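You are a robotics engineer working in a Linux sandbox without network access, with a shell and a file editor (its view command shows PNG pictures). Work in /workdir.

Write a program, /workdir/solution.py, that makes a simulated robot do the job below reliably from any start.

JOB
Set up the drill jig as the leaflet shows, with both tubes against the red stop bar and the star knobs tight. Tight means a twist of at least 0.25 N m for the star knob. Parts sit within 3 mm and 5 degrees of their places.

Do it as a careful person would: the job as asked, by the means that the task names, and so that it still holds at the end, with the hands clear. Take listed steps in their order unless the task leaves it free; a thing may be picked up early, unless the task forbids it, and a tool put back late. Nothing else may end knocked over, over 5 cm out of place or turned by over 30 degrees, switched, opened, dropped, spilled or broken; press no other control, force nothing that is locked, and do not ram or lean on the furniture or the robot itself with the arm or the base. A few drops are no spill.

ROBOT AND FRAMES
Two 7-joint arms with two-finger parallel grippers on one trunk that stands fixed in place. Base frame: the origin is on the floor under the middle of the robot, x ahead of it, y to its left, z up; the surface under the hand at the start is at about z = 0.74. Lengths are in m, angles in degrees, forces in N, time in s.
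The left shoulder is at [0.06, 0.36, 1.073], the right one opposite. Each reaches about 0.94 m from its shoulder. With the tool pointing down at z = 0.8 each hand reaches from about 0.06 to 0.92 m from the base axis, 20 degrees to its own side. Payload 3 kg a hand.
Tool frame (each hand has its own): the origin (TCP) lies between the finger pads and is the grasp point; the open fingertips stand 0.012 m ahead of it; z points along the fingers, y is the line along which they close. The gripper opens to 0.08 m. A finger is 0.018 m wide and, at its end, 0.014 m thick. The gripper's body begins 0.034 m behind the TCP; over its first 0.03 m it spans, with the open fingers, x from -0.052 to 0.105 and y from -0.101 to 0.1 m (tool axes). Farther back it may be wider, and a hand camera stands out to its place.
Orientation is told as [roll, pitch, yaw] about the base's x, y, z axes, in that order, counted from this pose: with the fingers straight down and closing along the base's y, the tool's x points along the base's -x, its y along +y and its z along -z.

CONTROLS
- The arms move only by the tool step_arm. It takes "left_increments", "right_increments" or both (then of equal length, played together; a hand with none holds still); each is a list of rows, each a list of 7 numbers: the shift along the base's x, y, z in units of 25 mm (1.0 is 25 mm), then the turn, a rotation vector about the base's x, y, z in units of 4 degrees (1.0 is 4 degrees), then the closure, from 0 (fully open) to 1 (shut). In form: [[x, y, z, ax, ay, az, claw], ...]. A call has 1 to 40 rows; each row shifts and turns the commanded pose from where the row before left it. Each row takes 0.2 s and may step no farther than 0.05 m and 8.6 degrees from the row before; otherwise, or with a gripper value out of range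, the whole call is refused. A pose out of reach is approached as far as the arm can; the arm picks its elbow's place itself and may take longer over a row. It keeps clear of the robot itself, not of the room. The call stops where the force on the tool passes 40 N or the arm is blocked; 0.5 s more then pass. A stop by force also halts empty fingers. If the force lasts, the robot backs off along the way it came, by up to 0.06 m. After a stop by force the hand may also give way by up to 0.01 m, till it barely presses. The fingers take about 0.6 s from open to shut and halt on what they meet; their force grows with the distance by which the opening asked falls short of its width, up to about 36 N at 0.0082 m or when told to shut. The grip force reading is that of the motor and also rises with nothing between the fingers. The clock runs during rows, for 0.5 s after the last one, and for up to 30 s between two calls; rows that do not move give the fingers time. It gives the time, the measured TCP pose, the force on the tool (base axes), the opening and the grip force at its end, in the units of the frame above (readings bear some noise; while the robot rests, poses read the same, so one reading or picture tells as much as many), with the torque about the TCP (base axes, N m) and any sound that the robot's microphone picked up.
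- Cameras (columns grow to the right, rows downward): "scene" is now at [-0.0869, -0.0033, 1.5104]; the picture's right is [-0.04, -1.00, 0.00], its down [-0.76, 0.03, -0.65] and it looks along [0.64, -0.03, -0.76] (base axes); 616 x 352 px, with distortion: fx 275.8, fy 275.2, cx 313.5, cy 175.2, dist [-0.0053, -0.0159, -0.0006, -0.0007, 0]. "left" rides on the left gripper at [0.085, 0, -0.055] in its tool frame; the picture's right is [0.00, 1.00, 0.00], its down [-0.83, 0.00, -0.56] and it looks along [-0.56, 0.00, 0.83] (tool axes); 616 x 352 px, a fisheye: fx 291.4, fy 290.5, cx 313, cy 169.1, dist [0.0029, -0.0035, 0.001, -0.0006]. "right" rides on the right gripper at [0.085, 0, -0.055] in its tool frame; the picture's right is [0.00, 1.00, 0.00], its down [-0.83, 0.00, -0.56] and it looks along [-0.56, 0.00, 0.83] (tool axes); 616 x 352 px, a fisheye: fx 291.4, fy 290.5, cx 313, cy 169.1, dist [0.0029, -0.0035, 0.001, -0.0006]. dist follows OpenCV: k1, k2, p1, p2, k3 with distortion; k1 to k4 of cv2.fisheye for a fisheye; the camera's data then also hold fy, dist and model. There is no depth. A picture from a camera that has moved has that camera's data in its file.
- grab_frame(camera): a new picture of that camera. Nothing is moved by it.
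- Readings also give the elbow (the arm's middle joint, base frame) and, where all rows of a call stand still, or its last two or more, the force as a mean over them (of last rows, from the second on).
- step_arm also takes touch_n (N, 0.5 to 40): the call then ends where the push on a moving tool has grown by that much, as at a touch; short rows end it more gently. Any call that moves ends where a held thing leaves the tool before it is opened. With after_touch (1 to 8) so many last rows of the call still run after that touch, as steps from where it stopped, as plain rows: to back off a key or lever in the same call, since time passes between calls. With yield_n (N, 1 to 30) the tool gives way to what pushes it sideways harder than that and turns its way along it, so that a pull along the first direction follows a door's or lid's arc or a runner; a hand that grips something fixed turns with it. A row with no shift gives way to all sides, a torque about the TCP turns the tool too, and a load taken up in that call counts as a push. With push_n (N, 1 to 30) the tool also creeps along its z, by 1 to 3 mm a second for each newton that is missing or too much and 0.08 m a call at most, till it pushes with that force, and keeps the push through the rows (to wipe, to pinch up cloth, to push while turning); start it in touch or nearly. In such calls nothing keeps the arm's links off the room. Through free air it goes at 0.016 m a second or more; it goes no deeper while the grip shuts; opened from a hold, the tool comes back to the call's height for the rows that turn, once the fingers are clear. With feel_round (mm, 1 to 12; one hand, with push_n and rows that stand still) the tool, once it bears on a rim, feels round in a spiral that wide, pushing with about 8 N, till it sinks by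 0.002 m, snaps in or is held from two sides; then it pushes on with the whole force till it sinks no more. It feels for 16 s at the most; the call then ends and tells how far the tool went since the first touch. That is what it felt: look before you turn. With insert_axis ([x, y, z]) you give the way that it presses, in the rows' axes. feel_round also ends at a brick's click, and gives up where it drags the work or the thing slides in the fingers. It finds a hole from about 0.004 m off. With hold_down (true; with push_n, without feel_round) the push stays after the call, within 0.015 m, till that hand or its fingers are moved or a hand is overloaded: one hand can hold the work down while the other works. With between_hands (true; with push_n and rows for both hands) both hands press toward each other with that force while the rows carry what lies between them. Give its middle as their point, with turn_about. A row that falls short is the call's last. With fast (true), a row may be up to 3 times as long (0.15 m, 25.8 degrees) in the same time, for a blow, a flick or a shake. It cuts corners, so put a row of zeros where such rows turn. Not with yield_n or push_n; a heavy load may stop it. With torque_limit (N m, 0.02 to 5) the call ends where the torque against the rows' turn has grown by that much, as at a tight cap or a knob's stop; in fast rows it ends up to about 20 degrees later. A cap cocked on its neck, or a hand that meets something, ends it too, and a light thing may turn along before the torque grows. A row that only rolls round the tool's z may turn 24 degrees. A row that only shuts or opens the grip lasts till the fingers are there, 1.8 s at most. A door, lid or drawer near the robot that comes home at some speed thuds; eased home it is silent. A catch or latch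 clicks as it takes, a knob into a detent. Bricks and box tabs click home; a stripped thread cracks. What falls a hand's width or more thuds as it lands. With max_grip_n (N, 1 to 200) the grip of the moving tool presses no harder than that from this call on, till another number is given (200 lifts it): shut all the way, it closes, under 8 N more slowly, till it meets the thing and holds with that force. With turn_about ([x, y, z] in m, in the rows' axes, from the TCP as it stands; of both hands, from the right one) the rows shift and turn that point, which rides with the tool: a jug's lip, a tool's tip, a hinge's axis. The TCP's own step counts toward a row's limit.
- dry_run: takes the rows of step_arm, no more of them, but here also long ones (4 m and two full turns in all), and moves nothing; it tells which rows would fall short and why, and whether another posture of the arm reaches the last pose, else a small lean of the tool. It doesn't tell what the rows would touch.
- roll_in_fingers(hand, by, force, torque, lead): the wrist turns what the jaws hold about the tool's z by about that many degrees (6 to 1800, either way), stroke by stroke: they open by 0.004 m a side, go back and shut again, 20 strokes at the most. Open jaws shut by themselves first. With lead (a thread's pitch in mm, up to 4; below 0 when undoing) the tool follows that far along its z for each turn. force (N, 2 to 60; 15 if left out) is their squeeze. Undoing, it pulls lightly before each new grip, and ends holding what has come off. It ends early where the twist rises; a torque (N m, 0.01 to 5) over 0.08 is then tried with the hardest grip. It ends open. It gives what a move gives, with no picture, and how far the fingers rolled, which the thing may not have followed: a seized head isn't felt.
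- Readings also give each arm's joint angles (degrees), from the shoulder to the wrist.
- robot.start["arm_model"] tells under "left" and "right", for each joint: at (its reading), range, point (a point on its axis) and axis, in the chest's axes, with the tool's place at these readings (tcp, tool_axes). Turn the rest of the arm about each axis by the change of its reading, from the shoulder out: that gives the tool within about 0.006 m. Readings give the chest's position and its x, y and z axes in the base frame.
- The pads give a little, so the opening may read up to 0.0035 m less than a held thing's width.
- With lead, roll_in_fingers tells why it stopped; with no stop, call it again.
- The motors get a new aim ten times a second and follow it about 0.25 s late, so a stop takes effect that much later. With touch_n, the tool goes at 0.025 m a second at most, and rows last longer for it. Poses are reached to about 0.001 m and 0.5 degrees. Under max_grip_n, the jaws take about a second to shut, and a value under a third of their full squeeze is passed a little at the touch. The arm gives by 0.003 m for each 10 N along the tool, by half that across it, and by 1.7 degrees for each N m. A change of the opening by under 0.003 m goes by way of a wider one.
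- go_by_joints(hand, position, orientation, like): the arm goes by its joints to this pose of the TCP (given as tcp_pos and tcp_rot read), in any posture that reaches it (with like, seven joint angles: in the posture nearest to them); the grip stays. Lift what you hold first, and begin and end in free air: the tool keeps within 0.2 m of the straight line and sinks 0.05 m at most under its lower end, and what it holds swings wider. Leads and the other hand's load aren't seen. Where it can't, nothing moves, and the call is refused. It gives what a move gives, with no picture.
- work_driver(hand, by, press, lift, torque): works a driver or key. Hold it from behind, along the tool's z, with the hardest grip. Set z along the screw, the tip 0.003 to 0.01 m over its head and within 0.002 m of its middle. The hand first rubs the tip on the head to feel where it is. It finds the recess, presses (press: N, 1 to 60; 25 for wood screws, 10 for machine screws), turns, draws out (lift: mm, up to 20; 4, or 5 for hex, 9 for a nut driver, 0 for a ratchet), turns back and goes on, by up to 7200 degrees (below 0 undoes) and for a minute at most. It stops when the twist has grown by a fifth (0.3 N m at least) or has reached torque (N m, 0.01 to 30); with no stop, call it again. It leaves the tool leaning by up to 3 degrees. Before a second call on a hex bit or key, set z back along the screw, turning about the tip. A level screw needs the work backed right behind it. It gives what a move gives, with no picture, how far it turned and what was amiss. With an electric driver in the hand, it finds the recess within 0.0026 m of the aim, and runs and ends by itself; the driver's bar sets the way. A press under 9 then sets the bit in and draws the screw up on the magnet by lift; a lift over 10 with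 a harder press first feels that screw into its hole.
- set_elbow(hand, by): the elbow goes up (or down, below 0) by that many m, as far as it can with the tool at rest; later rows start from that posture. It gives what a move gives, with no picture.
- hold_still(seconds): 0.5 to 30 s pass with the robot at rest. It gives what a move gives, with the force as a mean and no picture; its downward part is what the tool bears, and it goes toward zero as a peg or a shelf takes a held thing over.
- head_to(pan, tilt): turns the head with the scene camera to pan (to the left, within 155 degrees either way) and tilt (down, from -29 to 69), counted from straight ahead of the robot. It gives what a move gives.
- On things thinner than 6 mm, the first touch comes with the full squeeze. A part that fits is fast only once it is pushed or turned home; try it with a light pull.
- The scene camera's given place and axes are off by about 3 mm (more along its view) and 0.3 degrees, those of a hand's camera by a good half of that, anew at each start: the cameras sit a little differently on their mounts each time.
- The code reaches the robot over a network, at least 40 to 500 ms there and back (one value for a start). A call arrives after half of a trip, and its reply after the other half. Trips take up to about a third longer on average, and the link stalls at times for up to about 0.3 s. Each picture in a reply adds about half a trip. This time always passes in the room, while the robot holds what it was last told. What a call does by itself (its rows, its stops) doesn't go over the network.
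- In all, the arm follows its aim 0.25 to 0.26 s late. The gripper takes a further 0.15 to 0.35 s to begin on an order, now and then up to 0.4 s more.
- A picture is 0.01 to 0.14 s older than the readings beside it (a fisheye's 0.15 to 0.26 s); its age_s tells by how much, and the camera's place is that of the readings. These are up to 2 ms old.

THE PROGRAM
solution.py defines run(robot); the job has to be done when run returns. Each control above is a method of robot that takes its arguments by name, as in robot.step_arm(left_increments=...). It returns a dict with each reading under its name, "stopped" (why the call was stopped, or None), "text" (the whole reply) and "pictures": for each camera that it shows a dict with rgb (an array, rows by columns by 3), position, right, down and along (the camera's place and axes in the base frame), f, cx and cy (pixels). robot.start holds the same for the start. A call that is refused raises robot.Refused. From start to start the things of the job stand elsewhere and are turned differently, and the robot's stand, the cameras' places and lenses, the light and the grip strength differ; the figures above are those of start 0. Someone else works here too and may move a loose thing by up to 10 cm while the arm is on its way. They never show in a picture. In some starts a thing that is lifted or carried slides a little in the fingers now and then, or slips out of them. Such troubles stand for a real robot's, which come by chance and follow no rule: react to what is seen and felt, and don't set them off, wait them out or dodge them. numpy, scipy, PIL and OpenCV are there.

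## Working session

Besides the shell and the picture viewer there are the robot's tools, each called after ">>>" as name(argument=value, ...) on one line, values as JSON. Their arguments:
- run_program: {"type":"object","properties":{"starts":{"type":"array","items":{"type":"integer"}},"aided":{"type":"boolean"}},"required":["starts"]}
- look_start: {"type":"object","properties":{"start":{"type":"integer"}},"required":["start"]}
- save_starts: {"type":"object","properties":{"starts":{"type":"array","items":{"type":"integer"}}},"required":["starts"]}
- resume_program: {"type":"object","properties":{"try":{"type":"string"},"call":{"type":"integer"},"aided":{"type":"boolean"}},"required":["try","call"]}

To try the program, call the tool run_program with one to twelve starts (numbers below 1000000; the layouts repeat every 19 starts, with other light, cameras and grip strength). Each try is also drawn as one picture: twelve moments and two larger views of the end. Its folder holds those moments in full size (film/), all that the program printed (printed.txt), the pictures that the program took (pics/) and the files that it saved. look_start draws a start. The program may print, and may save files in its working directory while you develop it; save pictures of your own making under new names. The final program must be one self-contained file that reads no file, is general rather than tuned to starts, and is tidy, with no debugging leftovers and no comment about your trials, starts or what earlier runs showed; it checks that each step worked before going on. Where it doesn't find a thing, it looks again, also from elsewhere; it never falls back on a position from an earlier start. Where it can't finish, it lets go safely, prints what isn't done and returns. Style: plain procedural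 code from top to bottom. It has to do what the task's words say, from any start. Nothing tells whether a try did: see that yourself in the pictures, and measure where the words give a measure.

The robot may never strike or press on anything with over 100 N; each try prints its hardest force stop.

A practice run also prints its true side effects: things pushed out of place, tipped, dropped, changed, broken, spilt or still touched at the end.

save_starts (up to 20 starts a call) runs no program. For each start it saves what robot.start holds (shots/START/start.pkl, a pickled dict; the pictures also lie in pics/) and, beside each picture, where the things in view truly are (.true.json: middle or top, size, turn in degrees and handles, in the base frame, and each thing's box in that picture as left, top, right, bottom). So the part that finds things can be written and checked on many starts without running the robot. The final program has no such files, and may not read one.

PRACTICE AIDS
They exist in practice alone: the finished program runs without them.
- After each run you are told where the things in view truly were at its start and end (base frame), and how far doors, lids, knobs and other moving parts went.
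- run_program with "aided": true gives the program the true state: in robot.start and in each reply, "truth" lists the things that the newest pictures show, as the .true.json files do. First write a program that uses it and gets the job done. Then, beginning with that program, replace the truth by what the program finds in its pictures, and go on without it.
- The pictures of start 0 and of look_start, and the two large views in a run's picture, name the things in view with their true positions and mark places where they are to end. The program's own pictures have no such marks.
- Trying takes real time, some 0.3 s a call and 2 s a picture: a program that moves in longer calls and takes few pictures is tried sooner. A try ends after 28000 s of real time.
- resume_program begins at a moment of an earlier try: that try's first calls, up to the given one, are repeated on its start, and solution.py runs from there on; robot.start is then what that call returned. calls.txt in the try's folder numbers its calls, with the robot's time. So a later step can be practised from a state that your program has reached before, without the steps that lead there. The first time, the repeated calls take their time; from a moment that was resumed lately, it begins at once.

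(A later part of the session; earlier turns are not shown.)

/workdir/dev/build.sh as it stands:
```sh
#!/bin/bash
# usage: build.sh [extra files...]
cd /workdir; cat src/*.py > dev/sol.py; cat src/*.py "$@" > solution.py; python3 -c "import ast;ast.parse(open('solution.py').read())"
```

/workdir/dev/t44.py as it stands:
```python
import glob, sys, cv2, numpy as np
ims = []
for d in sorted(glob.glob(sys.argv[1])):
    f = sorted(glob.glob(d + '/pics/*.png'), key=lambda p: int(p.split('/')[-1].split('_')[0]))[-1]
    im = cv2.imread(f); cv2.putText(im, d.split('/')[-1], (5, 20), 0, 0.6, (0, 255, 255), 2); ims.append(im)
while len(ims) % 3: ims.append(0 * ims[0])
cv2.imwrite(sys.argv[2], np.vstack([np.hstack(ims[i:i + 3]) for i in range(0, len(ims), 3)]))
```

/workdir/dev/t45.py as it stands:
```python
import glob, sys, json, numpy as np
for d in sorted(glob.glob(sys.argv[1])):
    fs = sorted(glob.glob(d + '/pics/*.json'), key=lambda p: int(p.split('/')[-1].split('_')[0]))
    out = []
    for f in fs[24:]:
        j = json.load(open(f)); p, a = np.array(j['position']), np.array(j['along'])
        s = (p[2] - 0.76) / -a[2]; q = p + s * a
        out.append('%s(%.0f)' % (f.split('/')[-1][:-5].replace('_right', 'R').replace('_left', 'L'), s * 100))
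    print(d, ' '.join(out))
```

View /workdir/my/ev2.png

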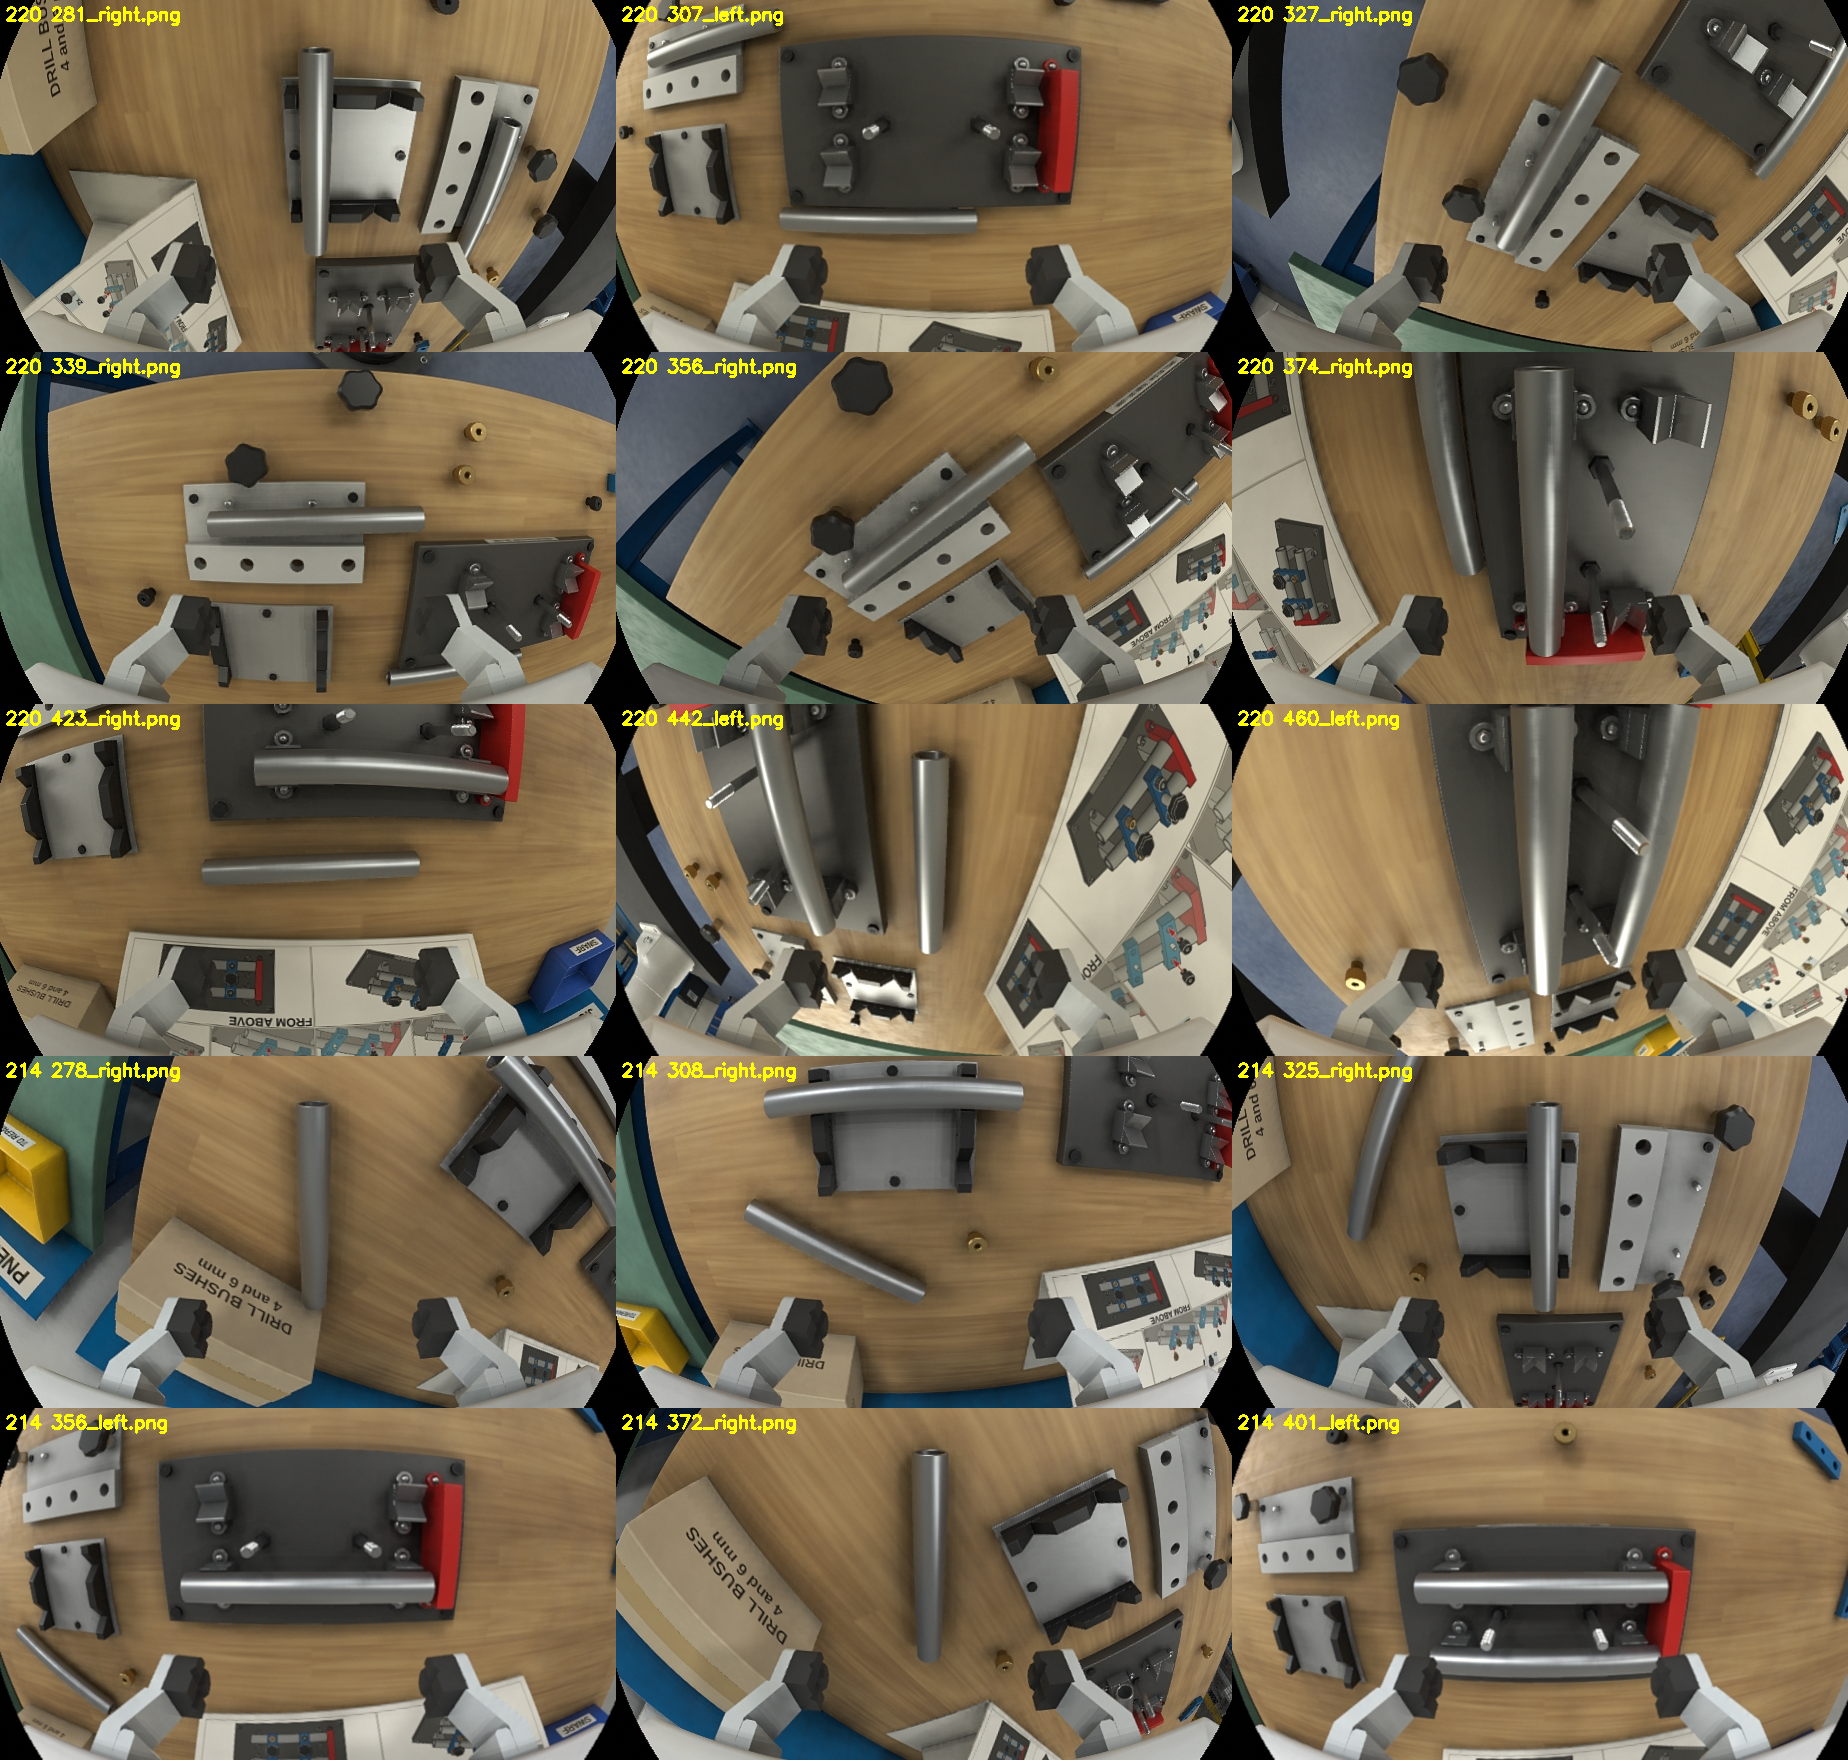

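```bash
cd /workdir; dev/build.sh; diff solution.py dev/final_v1.py; cp solution.py dev/final_v2.py
```

```text
1810,1812d1809
<         if holding(put):
<             # The knob has to bear on its stud, or it topples when the fingers open between the strokes.
<             play(hand, [row(hand)] * 4, push_n=6, insert_axis=[0, 0, -1])
```

>>> run_program(starts=[216,222,223,224,225,226,227,228,229,230,231,232])

```text
start 216: the program ran to its end; ended at 1667 s after 650 calls; force stops 0; side effects: none; picture: runs/037_start216/film.png
truly, at the start (base frame, m): tube saddle middle [0.429, 0.266, 0.755], turned -30.0 degrees; tube saddle middle [0.695, 0.113, 0.755], turned -156.0 degrees; tube saddle middle [0.576, 0.339, 0.755], turned 24.0 degrees; tube saddle middle [0.462, 0.431, 0.755], turned -47.0 degrees; stop bar middle [0.657, 0.295, 0.762], turned 170.0 degrees; undrilled tube middle [0.59, -0.25, 0.77], turned -90.0 degrees; undrilled tube middle [0.744, -0.278, 0.755], turned -13.0 degrees; clamp strap middle [0.479, 0.537, 0.748], turned -48.0 degrees; drill bush middle [0.367, -0.156, 0.751], turned 78.0 degrees; drill bush middle [0.434, 0.015, 0.751], turned 21.0 degrees; clamp strap middle [0.399, 0.1, 0.748], turned -125.0 degrees; drill bush middle [0.435, -0.053, 0.751], turned -30.0 degrees; drill bush middle [0.51, -0.395, 0.751], turned 110.0 degrees; star knob middle [0.449, -0.2, 0.763], turned -90.0 degrees; star knob middle [0.463, -0.316, 0.763], turned -58.0 degrees; leaflet middle [0.881, 0.086, 0.873], turned -86.0 degrees
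truly, at the end (base frame, m): tube saddle middle [0.604, -0.03, 0.771], turned -90.0 degrees; tube saddle middle [0.604, 0.131, 0.771], turned -90.0 degrees; tube saddle middle [0.536, 0.13, 0.771], turned -90.0 degrees; tube saddle middle [0.536, -0.03, 0.771], turned -90.0 degrees; stop bar middle [0.57, 0.16, 0.779], turned 90.0 degrees; undrilled tube middle [0.536, 0.052, 0.79], turned -90.0 degrees; undrilled tube middle [0.604, 0.051, 0.79], turned 90.0 degrees; clamp strap middle [0.569, 0.009, 0.806], turned 90.0 degrees; drill bush middle [0.604, 0.093, 0.815], turned 5.0 degrees; drill bush middle [0.536, 0.092, 0.815], turned 15.0 degrees; clamp strap middle [0.569, 0.093, 0.806], turned 90.0 degrees; drill bush middle [0.603, 0.008, 0.815], turned 165.0 degrees; drill bush middle [0.536, 0.009, 0.815], turned -26.0 degrees; star knob middle [0.57, 0.092, 0.833], turned 85.0 degrees; star knob middle [0.57, 0.008, 0.833], turned 18.0 degrees

start 222: the program ran to its end; ended at 1377 s after 528 calls; force stops 0; side effects: none; picture: runs/037_start222/film.png
truly, at the start (base frame, m): tube saddle middle [0.728, 0.129, 0.755], turned 30.0 degrees; tube saddle middle [0.603, 0.298, 0.755], turned -174.0 degrees; tube saddle middle [0.838, 0.398, 0.755], turned -160.0 degrees; tube saddle middle [0.595, 0.448, 0.755], turned -26.0 degrees; stop bar middle [0.764, 0.282, 0.762], turned 20.0 degrees; undrilled tube middle [0.64, -0.2, 0.77], turned -90.0 degrees; undrilled tube middle [0.7, -0.2, 0.77], turned -90.0 degrees; clamp strap middle [0.517, 0.302, 0.748], turned 123.0 degrees; drill bush middle [0.403, -0.053, 0.751], turned -28.0 degrees; drill bush middle [0.452, 0.2, 0.751], turned -101.0 degrees; clamp strap middle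 [0.637, 0.609, 0.748], turned -145.0 degrees; drill bush middle [0.5, -0.219, 0.756], turned 37.0 degrees; drill bush middle [0.463, 0.023, 0.751], turned -141.0 degrees; star knob middle [0.427, -0.169, 0.758], turned 28.0 degrees; star knob middle [0.507, -0.335, 0.758], turned -12.0 degrees
truly, at the end (base frame, m): tube saddle middle [0.586, 0.181, 0.771], turned 90.0 degrees; tube saddle middle [0.654, 0.18, 0.771], turned 90.0 degrees; tube saddle middle [0.586, 0.02, 0.771], turned 90.0 degrees; tube saddle middle [0.654, 0.02, 0.771], turned 90.0 degrees; stop bar middle [0.62, 0.209, 0.779], turned -90.0 degrees; undrilled tube middle [0.586, 0.101, 0.79], turned -90.0 degrees; undrilled tube middle [0.654, 0.101, 0.79], turned -90.0 degrees; clamp strap middle [0.621, 0.059, 0.807], turned 90.0 degrees; drill bush middle [0.587, 0.143, 0.815], turned 3.0 degrees; drill bush middle [0.654, 0.142, 0.815], turned -39.0 degrees; clamp strap middle [0.621, 0.142, 0.807], turned 90.0 degrees; drill bush middle [0.587, 0.059, 0.815], turned 69.0 degrees; drill bush middle [0.654, 0.058, 0.815], turned -127.0 degrees; star knob middle [0.62, 0.058, 0.833], turned 133.0 degrees; star knob middle [0.62, 0.142, 0.833], turned 109.0 degrees

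start 223: the program ran to its end; ended at 1483 s after 563 calls; force stops 0; side effects: none; picture: runs/037_start223/film.png
truly, at the start (base frame, m): tube saddle middle [0.635, 0.324, 0.755], turned -37.0 degrees; tube saddle middle [0.56, 0.385, 0.755], turned -10.0 degrees; tube saddle middle [0.592, 0.58, 0.755], turned 57.0 degrees; tube saddle middle [0.653, 0.411, 0.755], turned -14.0 degrees; stop bar middle [0.774, 0.107, 0.762], turned 20.0 degrees; undrilled tube middle [0.64, -0.2, 0.77], turned -90.0 degrees; undrilled tube middle [0.783, -0.231, 0.755], turned 126.0 degrees; clamp strap middle [0.47, 0.197, 0.748], turned -114.0 degrees; drill bush middle [0.418, 0.058, 0.751], turned 5.0 degrees; drill bush middle [0.684, -0.055, 0.751], turned 73.0 degrees; clamp strap middle [0.558, 0.47, 0.748], turned 74.0 degrees; drill bush middle [0.47, 0.117, 0.751], turned 179.0 degrees; drill bush middle [0.512, -0.03, 0.749], turned 89.0 degrees; star knob middle [0.448, -0.076, 0.758], turned -106.0 degrees; star knob middle [0.466, -0.214, 0.758], turned -175.0 degrees
truly, at the end (base frame, m): tube saddle middle [0.654, 0.021, 0.771], turned -90.0 degrees; tube saddle middle [0.586, 0.18, 0.771], turned 90.0 degrees; tube saddle middle [0.586, 0.02, 0.771], turned -90.0 degrees; tube saddle middle [0.654, 0.18, 0.771], turned 90.0 degrees; stop bar middle [0.62, 0.21, 0.779], turned -90.0 degrees; undrilled tube middle [0.586, 0.102, 0.79], turned -90.0 degrees; undrilled tube middle [0.654, 0.101, 0.79], turned 90.0 degrees; clamp strap middle [0.619, 0.059, 0.806], turned -90.0 degrees; drill bush middle [0.653, 0.143, 0.815], turned -87.0 degrees; drill bush middle [0.586, 0.142, 0.815], turned -9.0 degrees; clamp strap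 middle [0.619, 0.142, 0.807], turned -89.0 degrees; drill bush middle [0.653, 0.059, 0.815], turned 171.0 degrees; drill bush middle [0.585, 0.059, 0.815], turned -67.0 degrees; star knob middle [0.62, 0.142, 0.833], turned 112.0 degrees; star knob middle [0.62, 0.058, 0.833], turned -162.0 degrees

start 224: the program ran to its end; ended at 1396 s after 533 calls; force stops 0; side effects: none; picture: runs/037_start224/film.png
truly, at the start (base frame, m): tube saddle middle [0.75, 0.374, 0.755], turned 26.0 degrees; tube saddle middle [0.428, 0.373, 0.755], turned -52.0 degrees; tube saddle middle [0.755, 0.19, 0.755], turned -16.0 degrees; tube saddle middle [0.526, 0.216, 0.755], turned 159.0 degrees; stop bar middle [0.657, 0.278, 0.762], turned 79.0 degrees; undrilled tube middle [0.64, -0.25, 0.77], turned -90.0 degrees; undrilled tube middle [0.766, -0.314, 0.752], turned 44.0 degrees; clamp strap middle [0.556, 0.352, 0.748], turned -117.0 degrees; drill bush middle [0.439, 0.136, 0.751], turned -178.0 degrees; drill bush middle [0.783, -0.157, 0.751], turned 18.0 degrees; clamp strap middle [0.531, 0.532, 0.748], turned -126.0 degrees; drill bush middle [0.777, -0.051, 0.751], turned -79.0 degrees; drill bush middle [0.512, -0.088, 0.749], turned 93.0 degrees; star knob middle [0.499, -0.2, 0.763], turned -90.0 degrees; star knob middle [0.494, -0.381, 0.758], turned -140.0 degrees; leaflet middle [0.917, 0.06, 0.873], turned -89.0 degrees
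truly, at the end (base frame, m): tube saddle middle [0.654, 0.13, 0.771], turned 90.0 degrees; tube saddle middle [0.654, -0.03, 0.771], turned -90.0 degrees; tube saddle middle [0.586, 0.13, 0.771], turned -90.0 degrees; tube saddle middle [0.586, -0.03, 0.771], turned 90.0 degrees; stop bar middle [0.62, 0.16, 0.779], turned -90.0 degrees; undrilled tube middle [0.586, 0.052, 0.79], turned -90.0 degrees; undrilled tube middle [0.654, 0.051, 0.79], turned 90.0 degrees; clamp strap middle [0.621, 0.092, 0.807], turned -91.0 degrees; drill bush middle [0.655, 0.092, 0.815], turned 33.0 degrees; drill bush middle [0.587, 0.093, 0.815], turned 48.0 degrees; clamp strap middle [0.621, 0.009, 0.806], turned -89.0 degrees; drill bush middle [0.655, 0.009, 0.815], turned -81.0 degrees; drill bush middle [0.587, 0.008, 0.815], turned -113.0 degrees; star knob middle [0.62, 0.092, 0.833], turned -13.0 degrees; star knob middle [0.62, 0.008, 0.833], turned -93.0 degrees

start 225: the program ran to its end; ended at 1757 s after 670 calls; force stops 0; side effects: none; picture: runs/037_start225/film.png
truly, at the start (base frame, m): tube saddle middle [0.765, -0.07, 0.755], turned 86.0 degrees; tube saddle middle [0.486, -0.011, 0.755], turned -67.0 degrees; tube saddle middle [0.534, 0.321, 0.755], turned 43.0 degrees; tube saddle middle [0.579, 0.462, 0.755], turned 159.0 degrees; stop bar middle [0.686, 0.229, 0.762], turned 71.0 degrees; undrilled tube middle [0.64, -0.3, 0.77], turned -90.0 degrees; undrilled tube middle [0.764, -0.335, 0.752], turned 91.0 degrees; clamp strap middle [0.466, 0.106, 0.748], turned 99.0 degrees; drill bush middle [0.48, -0.426, 0.751], turned -12.0 degrees; drill bush middle [0.723, -0.149, 0.751], turned 19.0 degrees; clamp strap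 middle [0.822, 0.298, 0.748], turned -152.0 degrees; drill bush middle [0.4, -0.241, 0.751], turned 18.0 degrees; drill bush middle [0.693, -0.338, 0.755], turned -161.0 degrees; star knob middle [0.499, -0.25, 0.763], turned -90.0 degrees; star knob middle [0.548, -0.404, 0.758], turned 49.0 degrees
truly, at the end (base frame, m): tube saddle middle [0.654, -0.08, 0.771], turned 90.0 degrees; tube saddle middle [0.586, 0.08, 0.771], turned 90.0 degrees; tube saddle middle [0.654, 0.08, 0.771], turned 90.0 degrees; tube saddle middle [0.586, -0.08, 0.771], turned 90.0 degrees; stop bar middle [0.62, 0.109, 0.779], turned 90.0 degrees; undrilled tube middle [0.586, 0.001, 0.79], turned -90.0 degrees; undrilled tube middle [0.654, 0.001, 0.79], turned 90.0 degrees; clamp strap middle [0.619, 0.042, 0.806], turned 89.0 degrees; drill bush middle [0.586, 0.043, 0.815], turned -97.0 degrees; drill bush middle [0.653, 0.042, 0.815], turned -112.0 degrees; clamp strap middle [0.619, -0.042, 0.806], turned -89.0 degrees; drill bush middle [0.654, -0.041, 0.815], turned 49.0 degrees; drill bush middle [0.586, -0.042, 0.815], turned 126.0 degrees; star knob middle [0.62, 0.042, 0.833], turned 0.0 degrees; star knob middle [0.62, -0.042, 0.833], turned 86.0 degrees

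start 226: the program ran to its end; ended at 1571 s after 535 calls; force stops 0; side effects: none; picture: runs/037_start226/film.png
truly, at the start (base frame, m): tube saddle middle [0.478, -0.001, 0.755], turned -177.0 degrees; tube saddle middle [0.556, 0.347, 0.755], turned -83.0 degrees; tube saddle middle [0.598, 0.238, 0.755], turned -116.0 degrees; tube saddle middle [0.723, 0.445, 0.755], turned 147.0 degrees; stop bar middle [0.848, 0.068, 0.762], turned -176.0 degrees; undrilled tube middle [0.69, -0.25, 0.77], turned -90.0 degrees; undrilled tube middle [0.751, -0.351, 0.765], turned -88.0 degrees; clamp strap middle [0.834, 0.338, 0.748], turned 180.0 degrees; drill bush middle [0.537, 0.016, 0.751], turned -29.0 degrees; drill bush middle [0.498, -0.173, 0.751], turned -64.0 degrees; clamp strap middle [0.719, 0.276, 0.748], turned -36.0 degrees; drill bush middle [0.477, -0.262, 0.751], turned 33.0 degrees; drill bush middle [0.645, -0.255, 0.751], turned -50.0 degrees; star knob middle [0.49, -0.112, 0.758], turned 173.0 degrees; star knob middle [0.545, -0.239, 0.763], turned 91.0 degrees
truly, at the end (base frame, m): tube saddle middle [0.704, 0.13, 0.771], turned -90.0 degrees; tube saddle middle [0.636, -0.03, 0.771], turned 90.0 degrees; tube saddle middle [0.636, 0.13, 0.771], turned 90.0 degrees; tube saddle middle [0.704, -0.03, 0.771], turned -90.0 degrees; stop bar middle [0.67, 0.159, 0.778], turned -90.0 degrees; undrilled tube middle [0.636, 0.051, 0.79], turned -90.0 degrees; undrilled tube middle [0.704, 0.051, 0.79], turned -90.0 degrees; clamp strap middle [0.671, 0.008, 0.806], turned 90.0 degrees; drill bush middle [0.636, 0.093, 0.815], turned 135.0 degrees; drill bush middle [0.704, 0.092, 0.815], turned -139.0 degrees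; clamp strap middle [0.671, 0.093, 0.806], turned 89.0 degrees; drill bush middle [0.704, 0.008, 0.815], turned -115.0 degrees; drill bush middle [0.637, 0.008, 0.815], turned 86.0 degrees; star knob middle [0.67, 0.092, 0.833], turned -159.0 degrees; star knob middle [0.67, 0.008, 0.833], turned 91.0 degrees

start 227: the program ran to its end; ended at 1384 s after 566 calls; force stops 0; side effects: none; picture: runs/037_start227/film.png
truly, at the start (base frame, m): tube saddle middle [0.464, 0.104, 0.755], turned -150.0 degrees; tube saddle middle [0.509, 0.459, 0.755], turned -12.0 degrees; tube saddle middle [0.437, 0.281, 0.755], turned -76.0 degrees; tube saddle middle [0.471, 0.194, 0.755], turned 113.0 degrees; stop bar middle [0.756, 0.18, 0.762], turned 155.0 degrees; undrilled tube middle [0.64, -0.25, 0.77], turned -90.0 degrees; undrilled tube middle [0.7, -0.25, 0.77], turned -90.0 degrees; clamp strap middle [0.64, 0.496, 0.748], turned 106.0 degrees; drill bush middle [0.526, -0.144, 0.751], turned -12.0 degrees; drill bush middle [0.575, -0.132, 0.751], turned -35.0 degrees; clamp strap middle [0.6, 0.35, 0.748], turned -75.0 degrees; drill bush middle [0.756, -0.197, 0.751], turned -172.0 degrees; drill bush middle [0.41, -0.201, 0.751], turned -121.0 degrees; star knob middle [0.499, -0.2, 0.763], turned -90.0 degrees; star knob middle [0.535, -0.385, 0.758], turned -31.0 degrees
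truly, at the end (base frame, m): tube saddle middle [0.654, 0.13, 0.771], turned -90.0 degrees; tube saddle middle [0.586, 0.13, 0.771], turned 90.0 degrees; tube saddle middle [0.586, -0.03, 0.771], turned 90.0 degrees; tube saddle middle [0.654, -0.03, 0.771], turned 90.0 degrees; stop bar middle [0.62, 0.159, 0.779], turned 90.0 degrees; undrilled tube middle [0.586, 0.051, 0.79], turned -90.0 degrees; undrilled tube middle [0.654, 0.051, 0.79], turned -90.0 degrees; clamp strap middle [0.619, 0.093, 0.807], turned 89.0 degrees; drill bush middle [0.586, 0.093, 0.815], turned 4.0 degrees; drill bush middle [0.654, 0.092, 0.815], turned 9.0 degrees; clamp strap middle [0.619, 0.008, 0.806], turned -89.0 degrees; drill bush middle [0.586, 0.008, 0.815], turned 130.0 degrees; drill bush middle [0.653, 0.008, 0.815], turned -179.0 degrees; star knob middle [0.62, 0.092, 0.833], turned 165.0 degrees; star knob middle [0.62, 0.008, 0.833], turned 176.0 degrees

start 228: the program ran to its end; ended at 1674 s after 661 calls; force stops 0; side effects: none; picture: runs/037_start228/film.png
truly, at the start (base frame, m): tube saddle middle [0.458, 0.071, 0.755], turned -22.0 degrees; tube saddle middle [0.72, 0.203, 0.755], turned -38.0 degrees; tube saddle middle [0.515, 0.266, 0.755], turned -85.0 degrees; tube saddle middle [0.63, 0.27, 0.755], turned -63.0 degrees; stop bar middle [0.462, 0.179, 0.762], turned -91.0 degrees; undrilled tube middle [0.64, -0.3, 0.77], turned -90.0 degrees; undrilled tube middle [0.749, -0.341, 0.752], turned 80.0 degrees; clamp strap middle [0.43, 0.283, 0.748], turned 174.0 degrees; drill bush middle [0.436, -0.353, 0.751], turned -125.0 degrees; drill bush middle [0.726, -0.069, 0.749], turned -92.0 degrees; clamp strap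 middle [0.735, 0.409, 0.748], turned -31.0 degrees; drill bush middle [0.748, -0.095, 0.751], turned 76.0 degrees; drill bush middle [0.42, -0.128, 0.751], turned -4.0 degrees; star knob middle [0.438, -0.248, 0.758], turned 121.0 degrees; star knob middle [0.552, -0.441, 0.758], turned -125.0 degrees
truly, at the end (base frame, m): tube saddle middle [0.654, 0.08, 0.771], turned -90.0 degrees; tube saddle middle [0.654, -0.08, 0.771], turned -90.0 degrees; tube saddle middle [0.586, 0.08, 0.771], turned 90.0 degrees; tube saddle middle [0.586, -0.08, 0.771], turned -90.0 degrees; stop bar middle [0.62, 0.109, 0.778], turned 90.0 degrees; undrilled tube middle [0.586, 0.001, 0.79], turned -90.0 degrees; undrilled tube middle [0.654, 0.001, 0.79], turned 90.0 degrees; clamp strap middle [0.62, -0.042, 0.806], turned -90.0 degrees; drill bush middle [0.654, 0.042, 0.815], turned -80.0 degrees; drill bush middle [0.586, 0.042, 0.815], turned -127.0 degrees; clamp strap middle [0.619, 0.042, 0.806], turned -90.0 degrees; drill bush middle [0.654, -0.042, 0.815], turned -35.0 degrees; drill bush middle [0.585, -0.043, 0.815], turned 11.0 degrees; star knob middle [0.62, -0.042, 0.833], turned 4.0 degrees; star knob middle [0.62, 0.042, 0.833], turned -93.0 degrees

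start 229: the program ran to its end; ended at 1410 s after 553 calls; force stops 0; side effects: none; picture: runs/037_start229/film.png
truly, at the start (base frame, m): tube saddle middle [0.487, 0.212, 0.755], turned -178.0 degrees; tube saddle middle [0.529, 0.329, 0.755], turned 45.0 degrees; tube saddle middle [0.549, 0.154, 0.755], turned 167.0 degrees; tube saddle middle [0.563, 0.45, 0.755], turned -31.0 degrees; stop bar middle [0.63, 0.346, 0.762], turned -148.0 degrees; undrilled tube middle [0.69, -0.2, 0.77], turned -90.0 degrees; undrilled tube middle [0.75, -0.2, 0.77], turned -90.0 degrees; clamp strap middle [0.77, 0.298, 0.748], turned 12.0 degrees; drill bush middle [0.483, -0.015, 0.751], turned 10.0 degrees; drill bush middle [0.836, -0.099, 0.751], turned -85.0 degrees; clamp strap middle [0.537, 0.608, 0.748], turned -53.0 degrees; drill bush middle [0.805, 0.055, 0.751], turned -63.0 degrees; drill bush middle [0.763, 0.019, 0.751], turned 67.0 degrees; star knob middle [0.546, -0.01, 0.758], turned 99.0 degrees; star knob middle [0.475, -0.168, 0.758], turned 168.0 degrees; leaflet middle [0.986, 0.016, 0.873], turned -93.0 degrees
truly, at the end (base frame, m): tube saddle middle [0.704, 0.18, 0.771], turned -90.0 degrees; tube saddle middle [0.636, 0.02, 0.771], turned 90.0 degrees; tube saddle middle [0.704, 0.02, 0.771], turned 90.0 degrees; tube saddle middle [0.636, 0.18, 0.771], turned -90.0 degrees; stop bar middle [0.67, 0.209, 0.778], turned -90.0 degrees; undrilled tube middle [0.704, 0.1, 0.79], turned -90.0 degrees; undrilled tube middle [0.636, 0.101, 0.79], turned -90.0 degrees; clamp strap middle [0.669, 0.142, 0.807], turned 90.0 degrees; drill bush middle [0.704, 0.142, 0.815], turned -139.0 degrees; drill bush middle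 [0.636, 0.142, 0.815], turned -55.0 degrees; clamp strap middle [0.669, 0.058, 0.807], turned 89.0 degrees; drill bush middle [0.635, 0.058, 0.815], turned 101.0 degrees; drill bush middle [0.704, 0.058, 0.815], turned 113.0 degrees; star knob middle [0.67, 0.058, 0.833], turned 120.0 degrees; star knob middle [0.67, 0.142, 0.833], turned 148.0 degrees

start 230: the program ran to its end; ended at 2156 s after 879 calls; force stops 0; side effects: none; picture: runs/037_start230/film.png
truly, at the start (base frame, m): tube saddle middle [0.62, 0.05, 0.755], turned -30.0 degrees; tube saddle middle [0.557, -0.061, 0.755], turned 8.0 degrees; tube saddle middle [0.719, 0.467, 0.755], turned 154.0 degrees; tube saddle middle [0.639, 0.265, 0.755], turned 169.0 degrees; stop bar middle [0.765, 0.216, 0.762], turned 97.0 degrees; undrilled tube middle [0.79, -0.3, 0.77], turned -90.0 degrees; undrilled tube middle [0.85, -0.3, 0.77], turned -90.0 degrees; clamp strap middle [0.848, 0.301, 0.748], turned -84.0 degrees; drill bush middle [0.607, 0.126, 0.751], turned 66.0 degrees; drill bush middle [0.693, -0.436, 0.751], turned -100.0 degrees; clamp strap middle [0.726, 0.359, 0.748], turned -32.0 degrees; drill bush middle [0.918, -0.178, 0.751], turned -147.0 degrees; drill bush middle [0.737, -0.424, 0.751], turned 148.0 degrees; star knob middle [0.639, -0.066, 0.758], turned -154.0 degrees; star knob middle [0.581, -0.33, 0.758], turned 0.0 degrees
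truly, at the end (base frame, m): tube saddle middle [0.736, 0.081, 0.771], turned 90.0 degrees; tube saddle middle [0.804, -0.079, 0.771], turned -90.0 degrees; tube saddle middle [0.736, -0.08, 0.771], turned -90.0 degrees; tube saddle middle [0.804, 0.08, 0.771], turned 90.0 degrees; stop bar middle [0.77, 0.11, 0.779], turned 90.0 degrees; undrilled tube middle [0.736, 0.002, 0.79], turned -90.0 degrees; undrilled tube middle [0.804, 0.002, 0.79], turned -90.0 degrees; clamp strap middle [0.769, -0.041, 0.806], turned -90.0 degrees; drill bush middle [0.735, 0.043, 0.815], turned 68.0 degrees; drill bush middle [0.804, 0.043, 0.815], turned 99.0 degrees; clamp strap middle [0.769, 0.043, 0.807], turned -89.0 degrees; drill bush middle [0.736, -0.041, 0.815], turned -151.0 degrees; drill bush middle [0.803, -0.041, 0.815], turned 179.0 degrees; star knob middle [0.77, 0.042, 0.833], turned -10.0 degrees; star knob middle [0.77, -0.042, 0.833], turned 128.0 degrees

start 231: the program ran to its end; ended at 1976 s after 785 calls; force stops 0; side effects: none; picture: runs/037_start231/film.png
truly, at the start (base frame, m): tube saddle middle [0.34, 0.2, 0.755], turned -180.0 degrees; tube saddle middle [0.449, 0.465, 0.755], turned 62.0 degrees; tube saddle middle [0.276, 0.353, 0.755], turned 37.0 degrees; tube saddle middle [0.438, 0.259, 0.755], turned 46.0 degrees; stop bar middle [0.617, 0.186, 0.762], turned -162.0 degrees; undrilled tube middle [0.49, -0.25, 0.77], turned -90.0 degrees; undrilled tube middle [0.55, -0.25, 0.77], turned -90.0 degrees; clamp strap middle [0.357, 0.377, 0.748], turned 168.0 degrees; drill bush middle [0.616, 0.038, 0.751], turned -170.0 degrees; drill bush middle [0.316, -0.021, 0.751], turned -114.0 degrees; clamp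 strap middle [0.57, 0.39, 0.748], turned 176.0 degrees; drill bush middle [0.365, 0.069, 0.751], turned 112.0 degrees; drill bush middle [0.294, 0.048, 0.751], turned -5.0 degrees; star knob middle [0.304, -0.253, 0.758], turned 9.0 degrees; star knob middle [0.283, -0.36, 0.758], turned -10.0 degrees; leaflet middle [0.778, 0.102, 0.873], turned -96.0 degrees
truly, at the end (base frame, m): tube saddle middle [0.436, -0.03, 0.771], turned -90.0 degrees; tube saddle middle [0.504, 0.13, 0.771], turned 90.0 degrees; tube saddle middle [0.436, 0.13, 0.771], turned 90.0 degrees; tube saddle middle [0.504, -0.03, 0.771], turned 90.0 degrees; stop bar middle [0.47, 0.16, 0.779], turned -90.0 degrees; undrilled tube middle [0.436, 0.052, 0.79], turned -90.0 degrees; undrilled tube middle [0.504, 0.051, 0.79], turned -90.0 degrees; clamp strap middle [0.471, 0.008, 0.807], turned 91.0 degrees; drill bush middle [0.436, 0.092, 0.815], turned 24.0 degrees; drill bush middle [0.504, 0.093, 0.815], turned 125.0 degrees; clamp strap middle [0.47, 0.092, 0.807], turned -90.0 degrees; drill bush middle [0.505, 0.009, 0.815], turned 83.0 degrees; drill bush middle [0.437, 0.008, 0.815], turned -22.0 degrees; star knob middle [0.47, 0.092, 0.833], turned 63.0 degrees; star knob middle [0.47, 0.008, 0.833], turned 27.0 degrees

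start 232: the program ran to its end; ended at 1810 s after 705 calls; force stops 0; side effects: none; picture: runs/037_start232/film.png
truly, at the start (base frame, m): tube saddle middle [0.715, 0.019, 0.755], turned 170.0 degrees; tube saddle middle [0.436, -0.057, 0.755], turned -95.0 degrees; tube saddle middle [0.526, 0.204, 0.755], turned -49.0 degrees; tube saddle middle [0.45, 0.437, 0.755], turned 171.0 degrees; stop bar middle [0.459, 0.106, 0.762], turned 129.0 degrees; undrilled tube middle [0.64, -0.3, 0.77], turned -90.0 degrees; undrilled tube middle [0.781, -0.341, 0.752], turned -75.0 degrees; clamp strap middle [0.715, 0.483, 0.748], turned -50.0 degrees; drill bush middle [0.585, -0.418, 0.751], turned -122.0 degrees; drill bush middle [0.417, -0.166, 0.751], turned -128.0 degrees; clamp strap middle [0.459, 0.329, 0.748], turned -43.0 degrees; drill bush middle [0.632, -0.171, 0.749], turned 179.0 degrees; drill bush middle [0.607, -0.218, 0.749], turned -90.0 degrees; star knob middle [0.499, -0.25, 0.763], turned -90.0 degrees; star knob middle [0.5, -0.352, 0.763], turned -91.0 degrees; leaflet middle [0.865, 0.003, 0.873], turned -92.0 degrees
truly, at the end (base frame, m): tube saddle middle [0.586, -0.08, 0.771], turned 90.0 degrees; tube saddle middle [0.654, 0.08, 0.771], turned -90.0 degrees; tube saddle middle [0.586, 0.08, 0.771], turned 90.0 degrees; tube saddle middle [0.654, -0.08, 0.771], turned -90.0 degrees; stop bar middle [0.62, 0.109, 0.778], turned 90.0 degrees; undrilled tube middle [0.586, 0.001, 0.79], turned -90.0 degrees; undrilled tube middle [0.654, 0.001, 0.79], turned 90.0 degrees; clamp strap middle [0.621, 0.042, 0.806], turned 91.0 degrees; drill bush middle [0.655, 0.042, 0.815], turned 164.0 degrees; drill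 bush middle [0.587, 0.041, 0.815], turned 143.0 degrees; clamp strap middle [0.62, -0.042, 0.806], turned 90.0 degrees; drill bush middle [0.655, -0.043, 0.815], turned -23.0 degrees; drill bush middle [0.587, -0.042, 0.815], turned -129.0 degrees; star knob middle [0.62, -0.042, 0.833], turned -173.0 degrees; star knob middle [0.62, 0.042, 0.833], turned -39.0 degrees
```

```bash
cd /workdir; cmp solution.py dev/final_v2.py && cmp solution.py runs/037_start232/solution.py && echo "same file"; for d in runs/037_*; do echo "$d printed: [$(cat $d/printed.txt)] rolls $(grep -c roll_in $d/calls.txt)"; done; python3 dev/t44.py 'runs/037_*' my/ends037.png; python3 dev/t45.py 'runs/037_*'; grep -n "open(\|pickle\|truth" solution.py
```

```text
same file
runs/037_start216 printed: [] rolls 8
runs/037_start222 printed: [] rolls 8
runs/037_start223 printed: [] rolls 8
runs/037_start224 printed: [] rolls 8
runs/037_start225 printed: [] rolls 8
runs/037_start226 printed: [] rolls 8
runs/037_start227 printed: [] rolls 8
runs/037_start228 printed: [] rolls 8
runs/037_start229 printed: [] rolls 8
runs/037_start230 printed: [] rolls 8
runs/037_start231 printed: [] rolls 8
runs/037_start232 printed: [] rolls 8
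runs/037_start216 119L(14) 140L(15) 144L(14) 148L(26) 153L(26) 157L(26) 162L(16) 166L(17) 171L(16) 175L(15) 200L(15) 204L(14) 226L(15) 230L(14) 251L(16) 255L(17) 277L(18) 282R(23) 304R(18) 320R(25) 337R(18) 364L(19) 368L(15) 393L(20) 397L(15) 418L(21) 424R(23) 428R(14) 448R(22) 452R(22) 456R(14) 482R(22) 486R(23) 490R(14) 510R(22) 514R(23) 518R(13) 549R(22) 590L(19) 596R(22) 612R(23) 616R(15) 648R(25) 668R(22) 672R(15) 698R(25)
runs/037_start222 118L(14) 136L(15) 141L(14) 156L(16) 161L(14) 176L(17) 180L(14) 198L(17) 202L(17) 222L(18) 227R(25) 243R(18) 261R(25) 276R(18) 294L(19) 298L(15) 315L(21) 320L(14) 340L(27) 344L(23) 348L(14) 364L(22) 368L(23) 372L(14) 387L(22) 393R(22) 398R(14) 413R(22) 418R(23) 422R(15) 444R(22) 479L(19) 483L(23) 490R(15) 520R(25) 540R(23) 544R(15) 572R(25)
runs/037_start223 118L(14) 143L(15) 147L(14) 168L(15) 172L(14) 194L(15) 199L(14) 215L(15) 220L(17) 246L(19) 251R(24) 275L(26) 279L(26) 283L(26) 305R(25) 322R(18) 344L(19) 349L(15) 366L(20) 370L(16) 387L(20) 391L(23) 395L(14) 415L(22) 419L(23) 423L(14) 438L(23) 444R(23) 449L(14) 465L(22) 470R(23) 475L(13) 490L(30) 494L(26) 498L(26) 502L(26) 529L(19) 533L(23) 537L(15) 570L(25) 584R(22) 588R(15) 609R(25)
runs/037_start224 118L(14) 137L(15) 142L(14) 160L(16) 165L(14) 181L(16) 185L(14) 203L(16) 207L(17) 227L(18) 232R(23) 254R(18) 275R(25) 292R(18) 312L(19) 316L(15) 330L(20) 334L(15) 350L(20) 354L(22) 359L(14) 378L(22) 382L(23) 387R(14) 405R(22) 410L(23) 416R(14) 432R(22) 438L(22) 442L(13) 460L(30) 464L(26) 468L(26) 472L(26) 500L(19) 504L(22) 510R(15) 532R(25) 548L(23) 553R(15) 576R(25)
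runs/037_start225 118L(14) 142L(15) 146L(14) 151L(26) 155L(26) 160L(26) 165L(16) 169L(16) 174L(16) 180R(14) 204R(15) 208R(14) 228R(15) 234L(14) 251L(15) 255L(17) 273L(18) 278R(23) 297R(18) 321R(25) 345R(18) 360L(19) 364L(15) 385L(20) 389L(16) 407L(22) 413R(23) 418R(14) 445R(22) 450L(26) 455L(26) 459L(26) 464R(23) 482R(22) 486R(14) 509R(22) 513R(23) 517R(14) 534R(22) 538R(22) 542R(14) 546R(26) 550R(26) 554R(26) 559R(16) 563R(16) 567R(16) 571R(22) 575R(14) 595R(22) 627L(19) 633R(23) 637R(15) 666R(25) 682R(23) 686R(15) 720R(25)
runs/037_start226 118L(14) 136L(16) 141L(14) 157L(16) 161L(14) 180L(15) 185L(14) 204L(15) 208L(17) 224L(20) 228L(17) 248L(18) 253R(25) 269R(18) 286R(25) 303R(18) 320L(19) 324L(16) 345L(20) 349L(15) 366L(20) 373R(23) 377R(14) 391R(22) 395R(22) 399R(14) 417R(22) 421R(22) 425R(14) 442R(22) 446R(22) 450R(14) 470R(22) 503L(19) 510R(23) 514R(15) 536R(25) 555R(22) 560R(15) 580R(25)
runs/037_start227 117L(14) 143L(15) 148L(14) 165L(15) 170L(14) 193L(15) 197L(14) 220L(15) 225L(17) 245L(18) 251R(25) 276R(18) 294R(25) 310R(18) 327L(19) 331L(15) 350L(20) 354L(16) 375L(20) 381R(23) 385R(14) 407R(22) 411R(23) 416R(14) 435R(22) 439R(22) 443R(14) 466R(22) 471L(26) 475L(26) 479L(26) 485R(23) 489R(14) 510R(22) 537L(19) 543R(22) 547R(15) 569R(25) 587R(22) 591R(14) 614R(25)
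runs/037_start228 119R(14) 135R(15) 141L(14) 157L(15) 162L(15) 166L(26) 170L(26) 175L(26) 180L(16) 184L(17) 189L(16) 193L(14) 209L(16) 213L(14) 231L(26) 236L(26) 240L(26) 245L(16) 249L(16) 253L(16) 258L(14) 275L(15) 279L(17) 296L(19) 302R(23) 321L(26) 325L(26) 329L(26) 357R(25) 379L(26) 383L(26) 387L(26) 407L(19) 411L(15) 427L(20) 431L(15) 446L(20) 452R(23) 456R(14) 471R(22) 475R(23) 480R(14) 496R(14) 500R(22) 505R(14) 520R(-18) 524R(22) 529R(14) 547R(22) 551R(26) 555R(26) 560R(26) 564R(22) 568R(14) 585R(22) 617L(19) 623R(23) 628R(15) 657L(26) 661L(26) 665L(26) 681R(23) 685R(15) 711R(25)
runs/037_start229 117L(14) 134L(15) 139L(14) 159L(15) 164L(14) 183L(15) 187L(14) 207L(16) 211L(17) 227L(18) 232R(25) 257L(26) 261L(26) 266L(26) 288R(25) 303R(18) 321L(19) 326L(15) 344L(20) 348L(15) 365L(20) 369L(23) 374L(14) 398L(22) 402L(23) 407R(14) 428R(24) 433L(23) 437L(14) 456L(22) 460L(22) 465L(14) 480L(22) 516L(19) 520L(22) 526R(15) 549R(25) 564L(23) 568L(15) 593L(25)
runs/037_start230 116L(14) 139L(15) 145R(14) 165R(15) 171L(14) 199L(15) 203L(14) 235L(15) 239L(17) 258L(26) 262L(26) 266L(26) 271L(18) 275L(18) 279L(18) 299L(26) 303L(26) 307L(26) 312L(18) 316L(18) 320L(18) 325L(14) 340L(22) 344L(26) 348L(26) 352L(26) 357L(23) 361L(23) 365L(23) 369L(21) 374L(26) 378L(26) 382L(26) 387L(18) 391L(18) 395L(18) 400L(14) 418L(26) 423L(26) 427L(26) 431L(18) 436L(18) 440L(18) 444L(28) 447L(28) 450L(27) 454L(27) 458L(28) 461L(28) 466R(28) 470R(28) 473R(27) 477R(27) 481R(28) 484R(28) 490L(16) 501L(26) 505L(26) 509L(26) 514L(18) 518L(18) 522L(18) 526L(16) 548L(42) 552L(21) 570L(41) 575R(25) 595R(19) 622R(25) 639R(18) 662L(19) 666L(15) 681L(20) 686L(15) 703L(20) 707L(23) 713R(14) 741R(22) 746L(22) 750L(14) 765L(22) 770R(23) 774R(14) 797R(23) 801R(23) 805R(14) 830R(23) 855L(19) 859L(23) 864L(15)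 891L(25) 905R(23) 909R(15) 933R(25)
runs/037_start231 119L(14) 136L(16) 141L(14) 156L(16) 162R(14) 182L(26) 186L(26) 191L(26) 196L(18) 200L(18) 205L(18) 209L(16) 226L(13) 230L(14) 248L(18) 252L(13) 273L(17) 277L(14) 295L(26) 299L(26) 303L(26) 308L(16) 312L(16) 316L(17) 320L(14) 336L(16) 340L(17) 357L(26) 362L(26) 366L(26) 371L(19) 375L(19) 379L(19) 383L(17) 407L(26) 411L(26) 416L(26) 422R(25) 443L(26) 447L(26) 451L(26) 474R(25) 489R(18) 507L(19) 511L(15) 527L(20) 531L(16) 548L(22) 552L(23) 556L(14) 580L(22) 584L(23) 588L(14) 608L(22) 612L(23) 617R(14) 632R(22) 638L(23) 643R(14) 659R(22) 687L(19) 691L(23) 695L(15) 720L(25) 735L(22) 740R(15) 756R(26) 760R(26) 764R(26) 768R(17) 772R(17) 776R(17) 781L(23) 787R(14) 803R(18) 808L(23) 813R(15) 834R(25)
runs/037_start232 120R(14) 143R(15) 149L(14) 170L(15) 175L(14) 194L(16) 199L(14) 216L(17) 221L(17) 241L(18) 247R(23) 270R(18) 289R(25) 314R(18) 332L(19) 336L(15) 358L(20) 362L(15) 387R(26) 391R(26) 395R(26) 400R(23) 404R(14) 424R(22) 428R(22) 432R(14) 461R(22) 465R(22) 470R(12) 484R(26) 489R(23) 493R(13) 512R(13) 516R(22) 520R(14) 538R(-102) 575L(19) 581R(23) 585R(15) 606R(26) 610R(26) 614R(26) 618R(17) 623R(17) 627R(17) 656L(19) 662R(23) 666R(15) 694L(26) 698L(26) 702L(26) 727R(23) 731R(15) 754R(25)
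```

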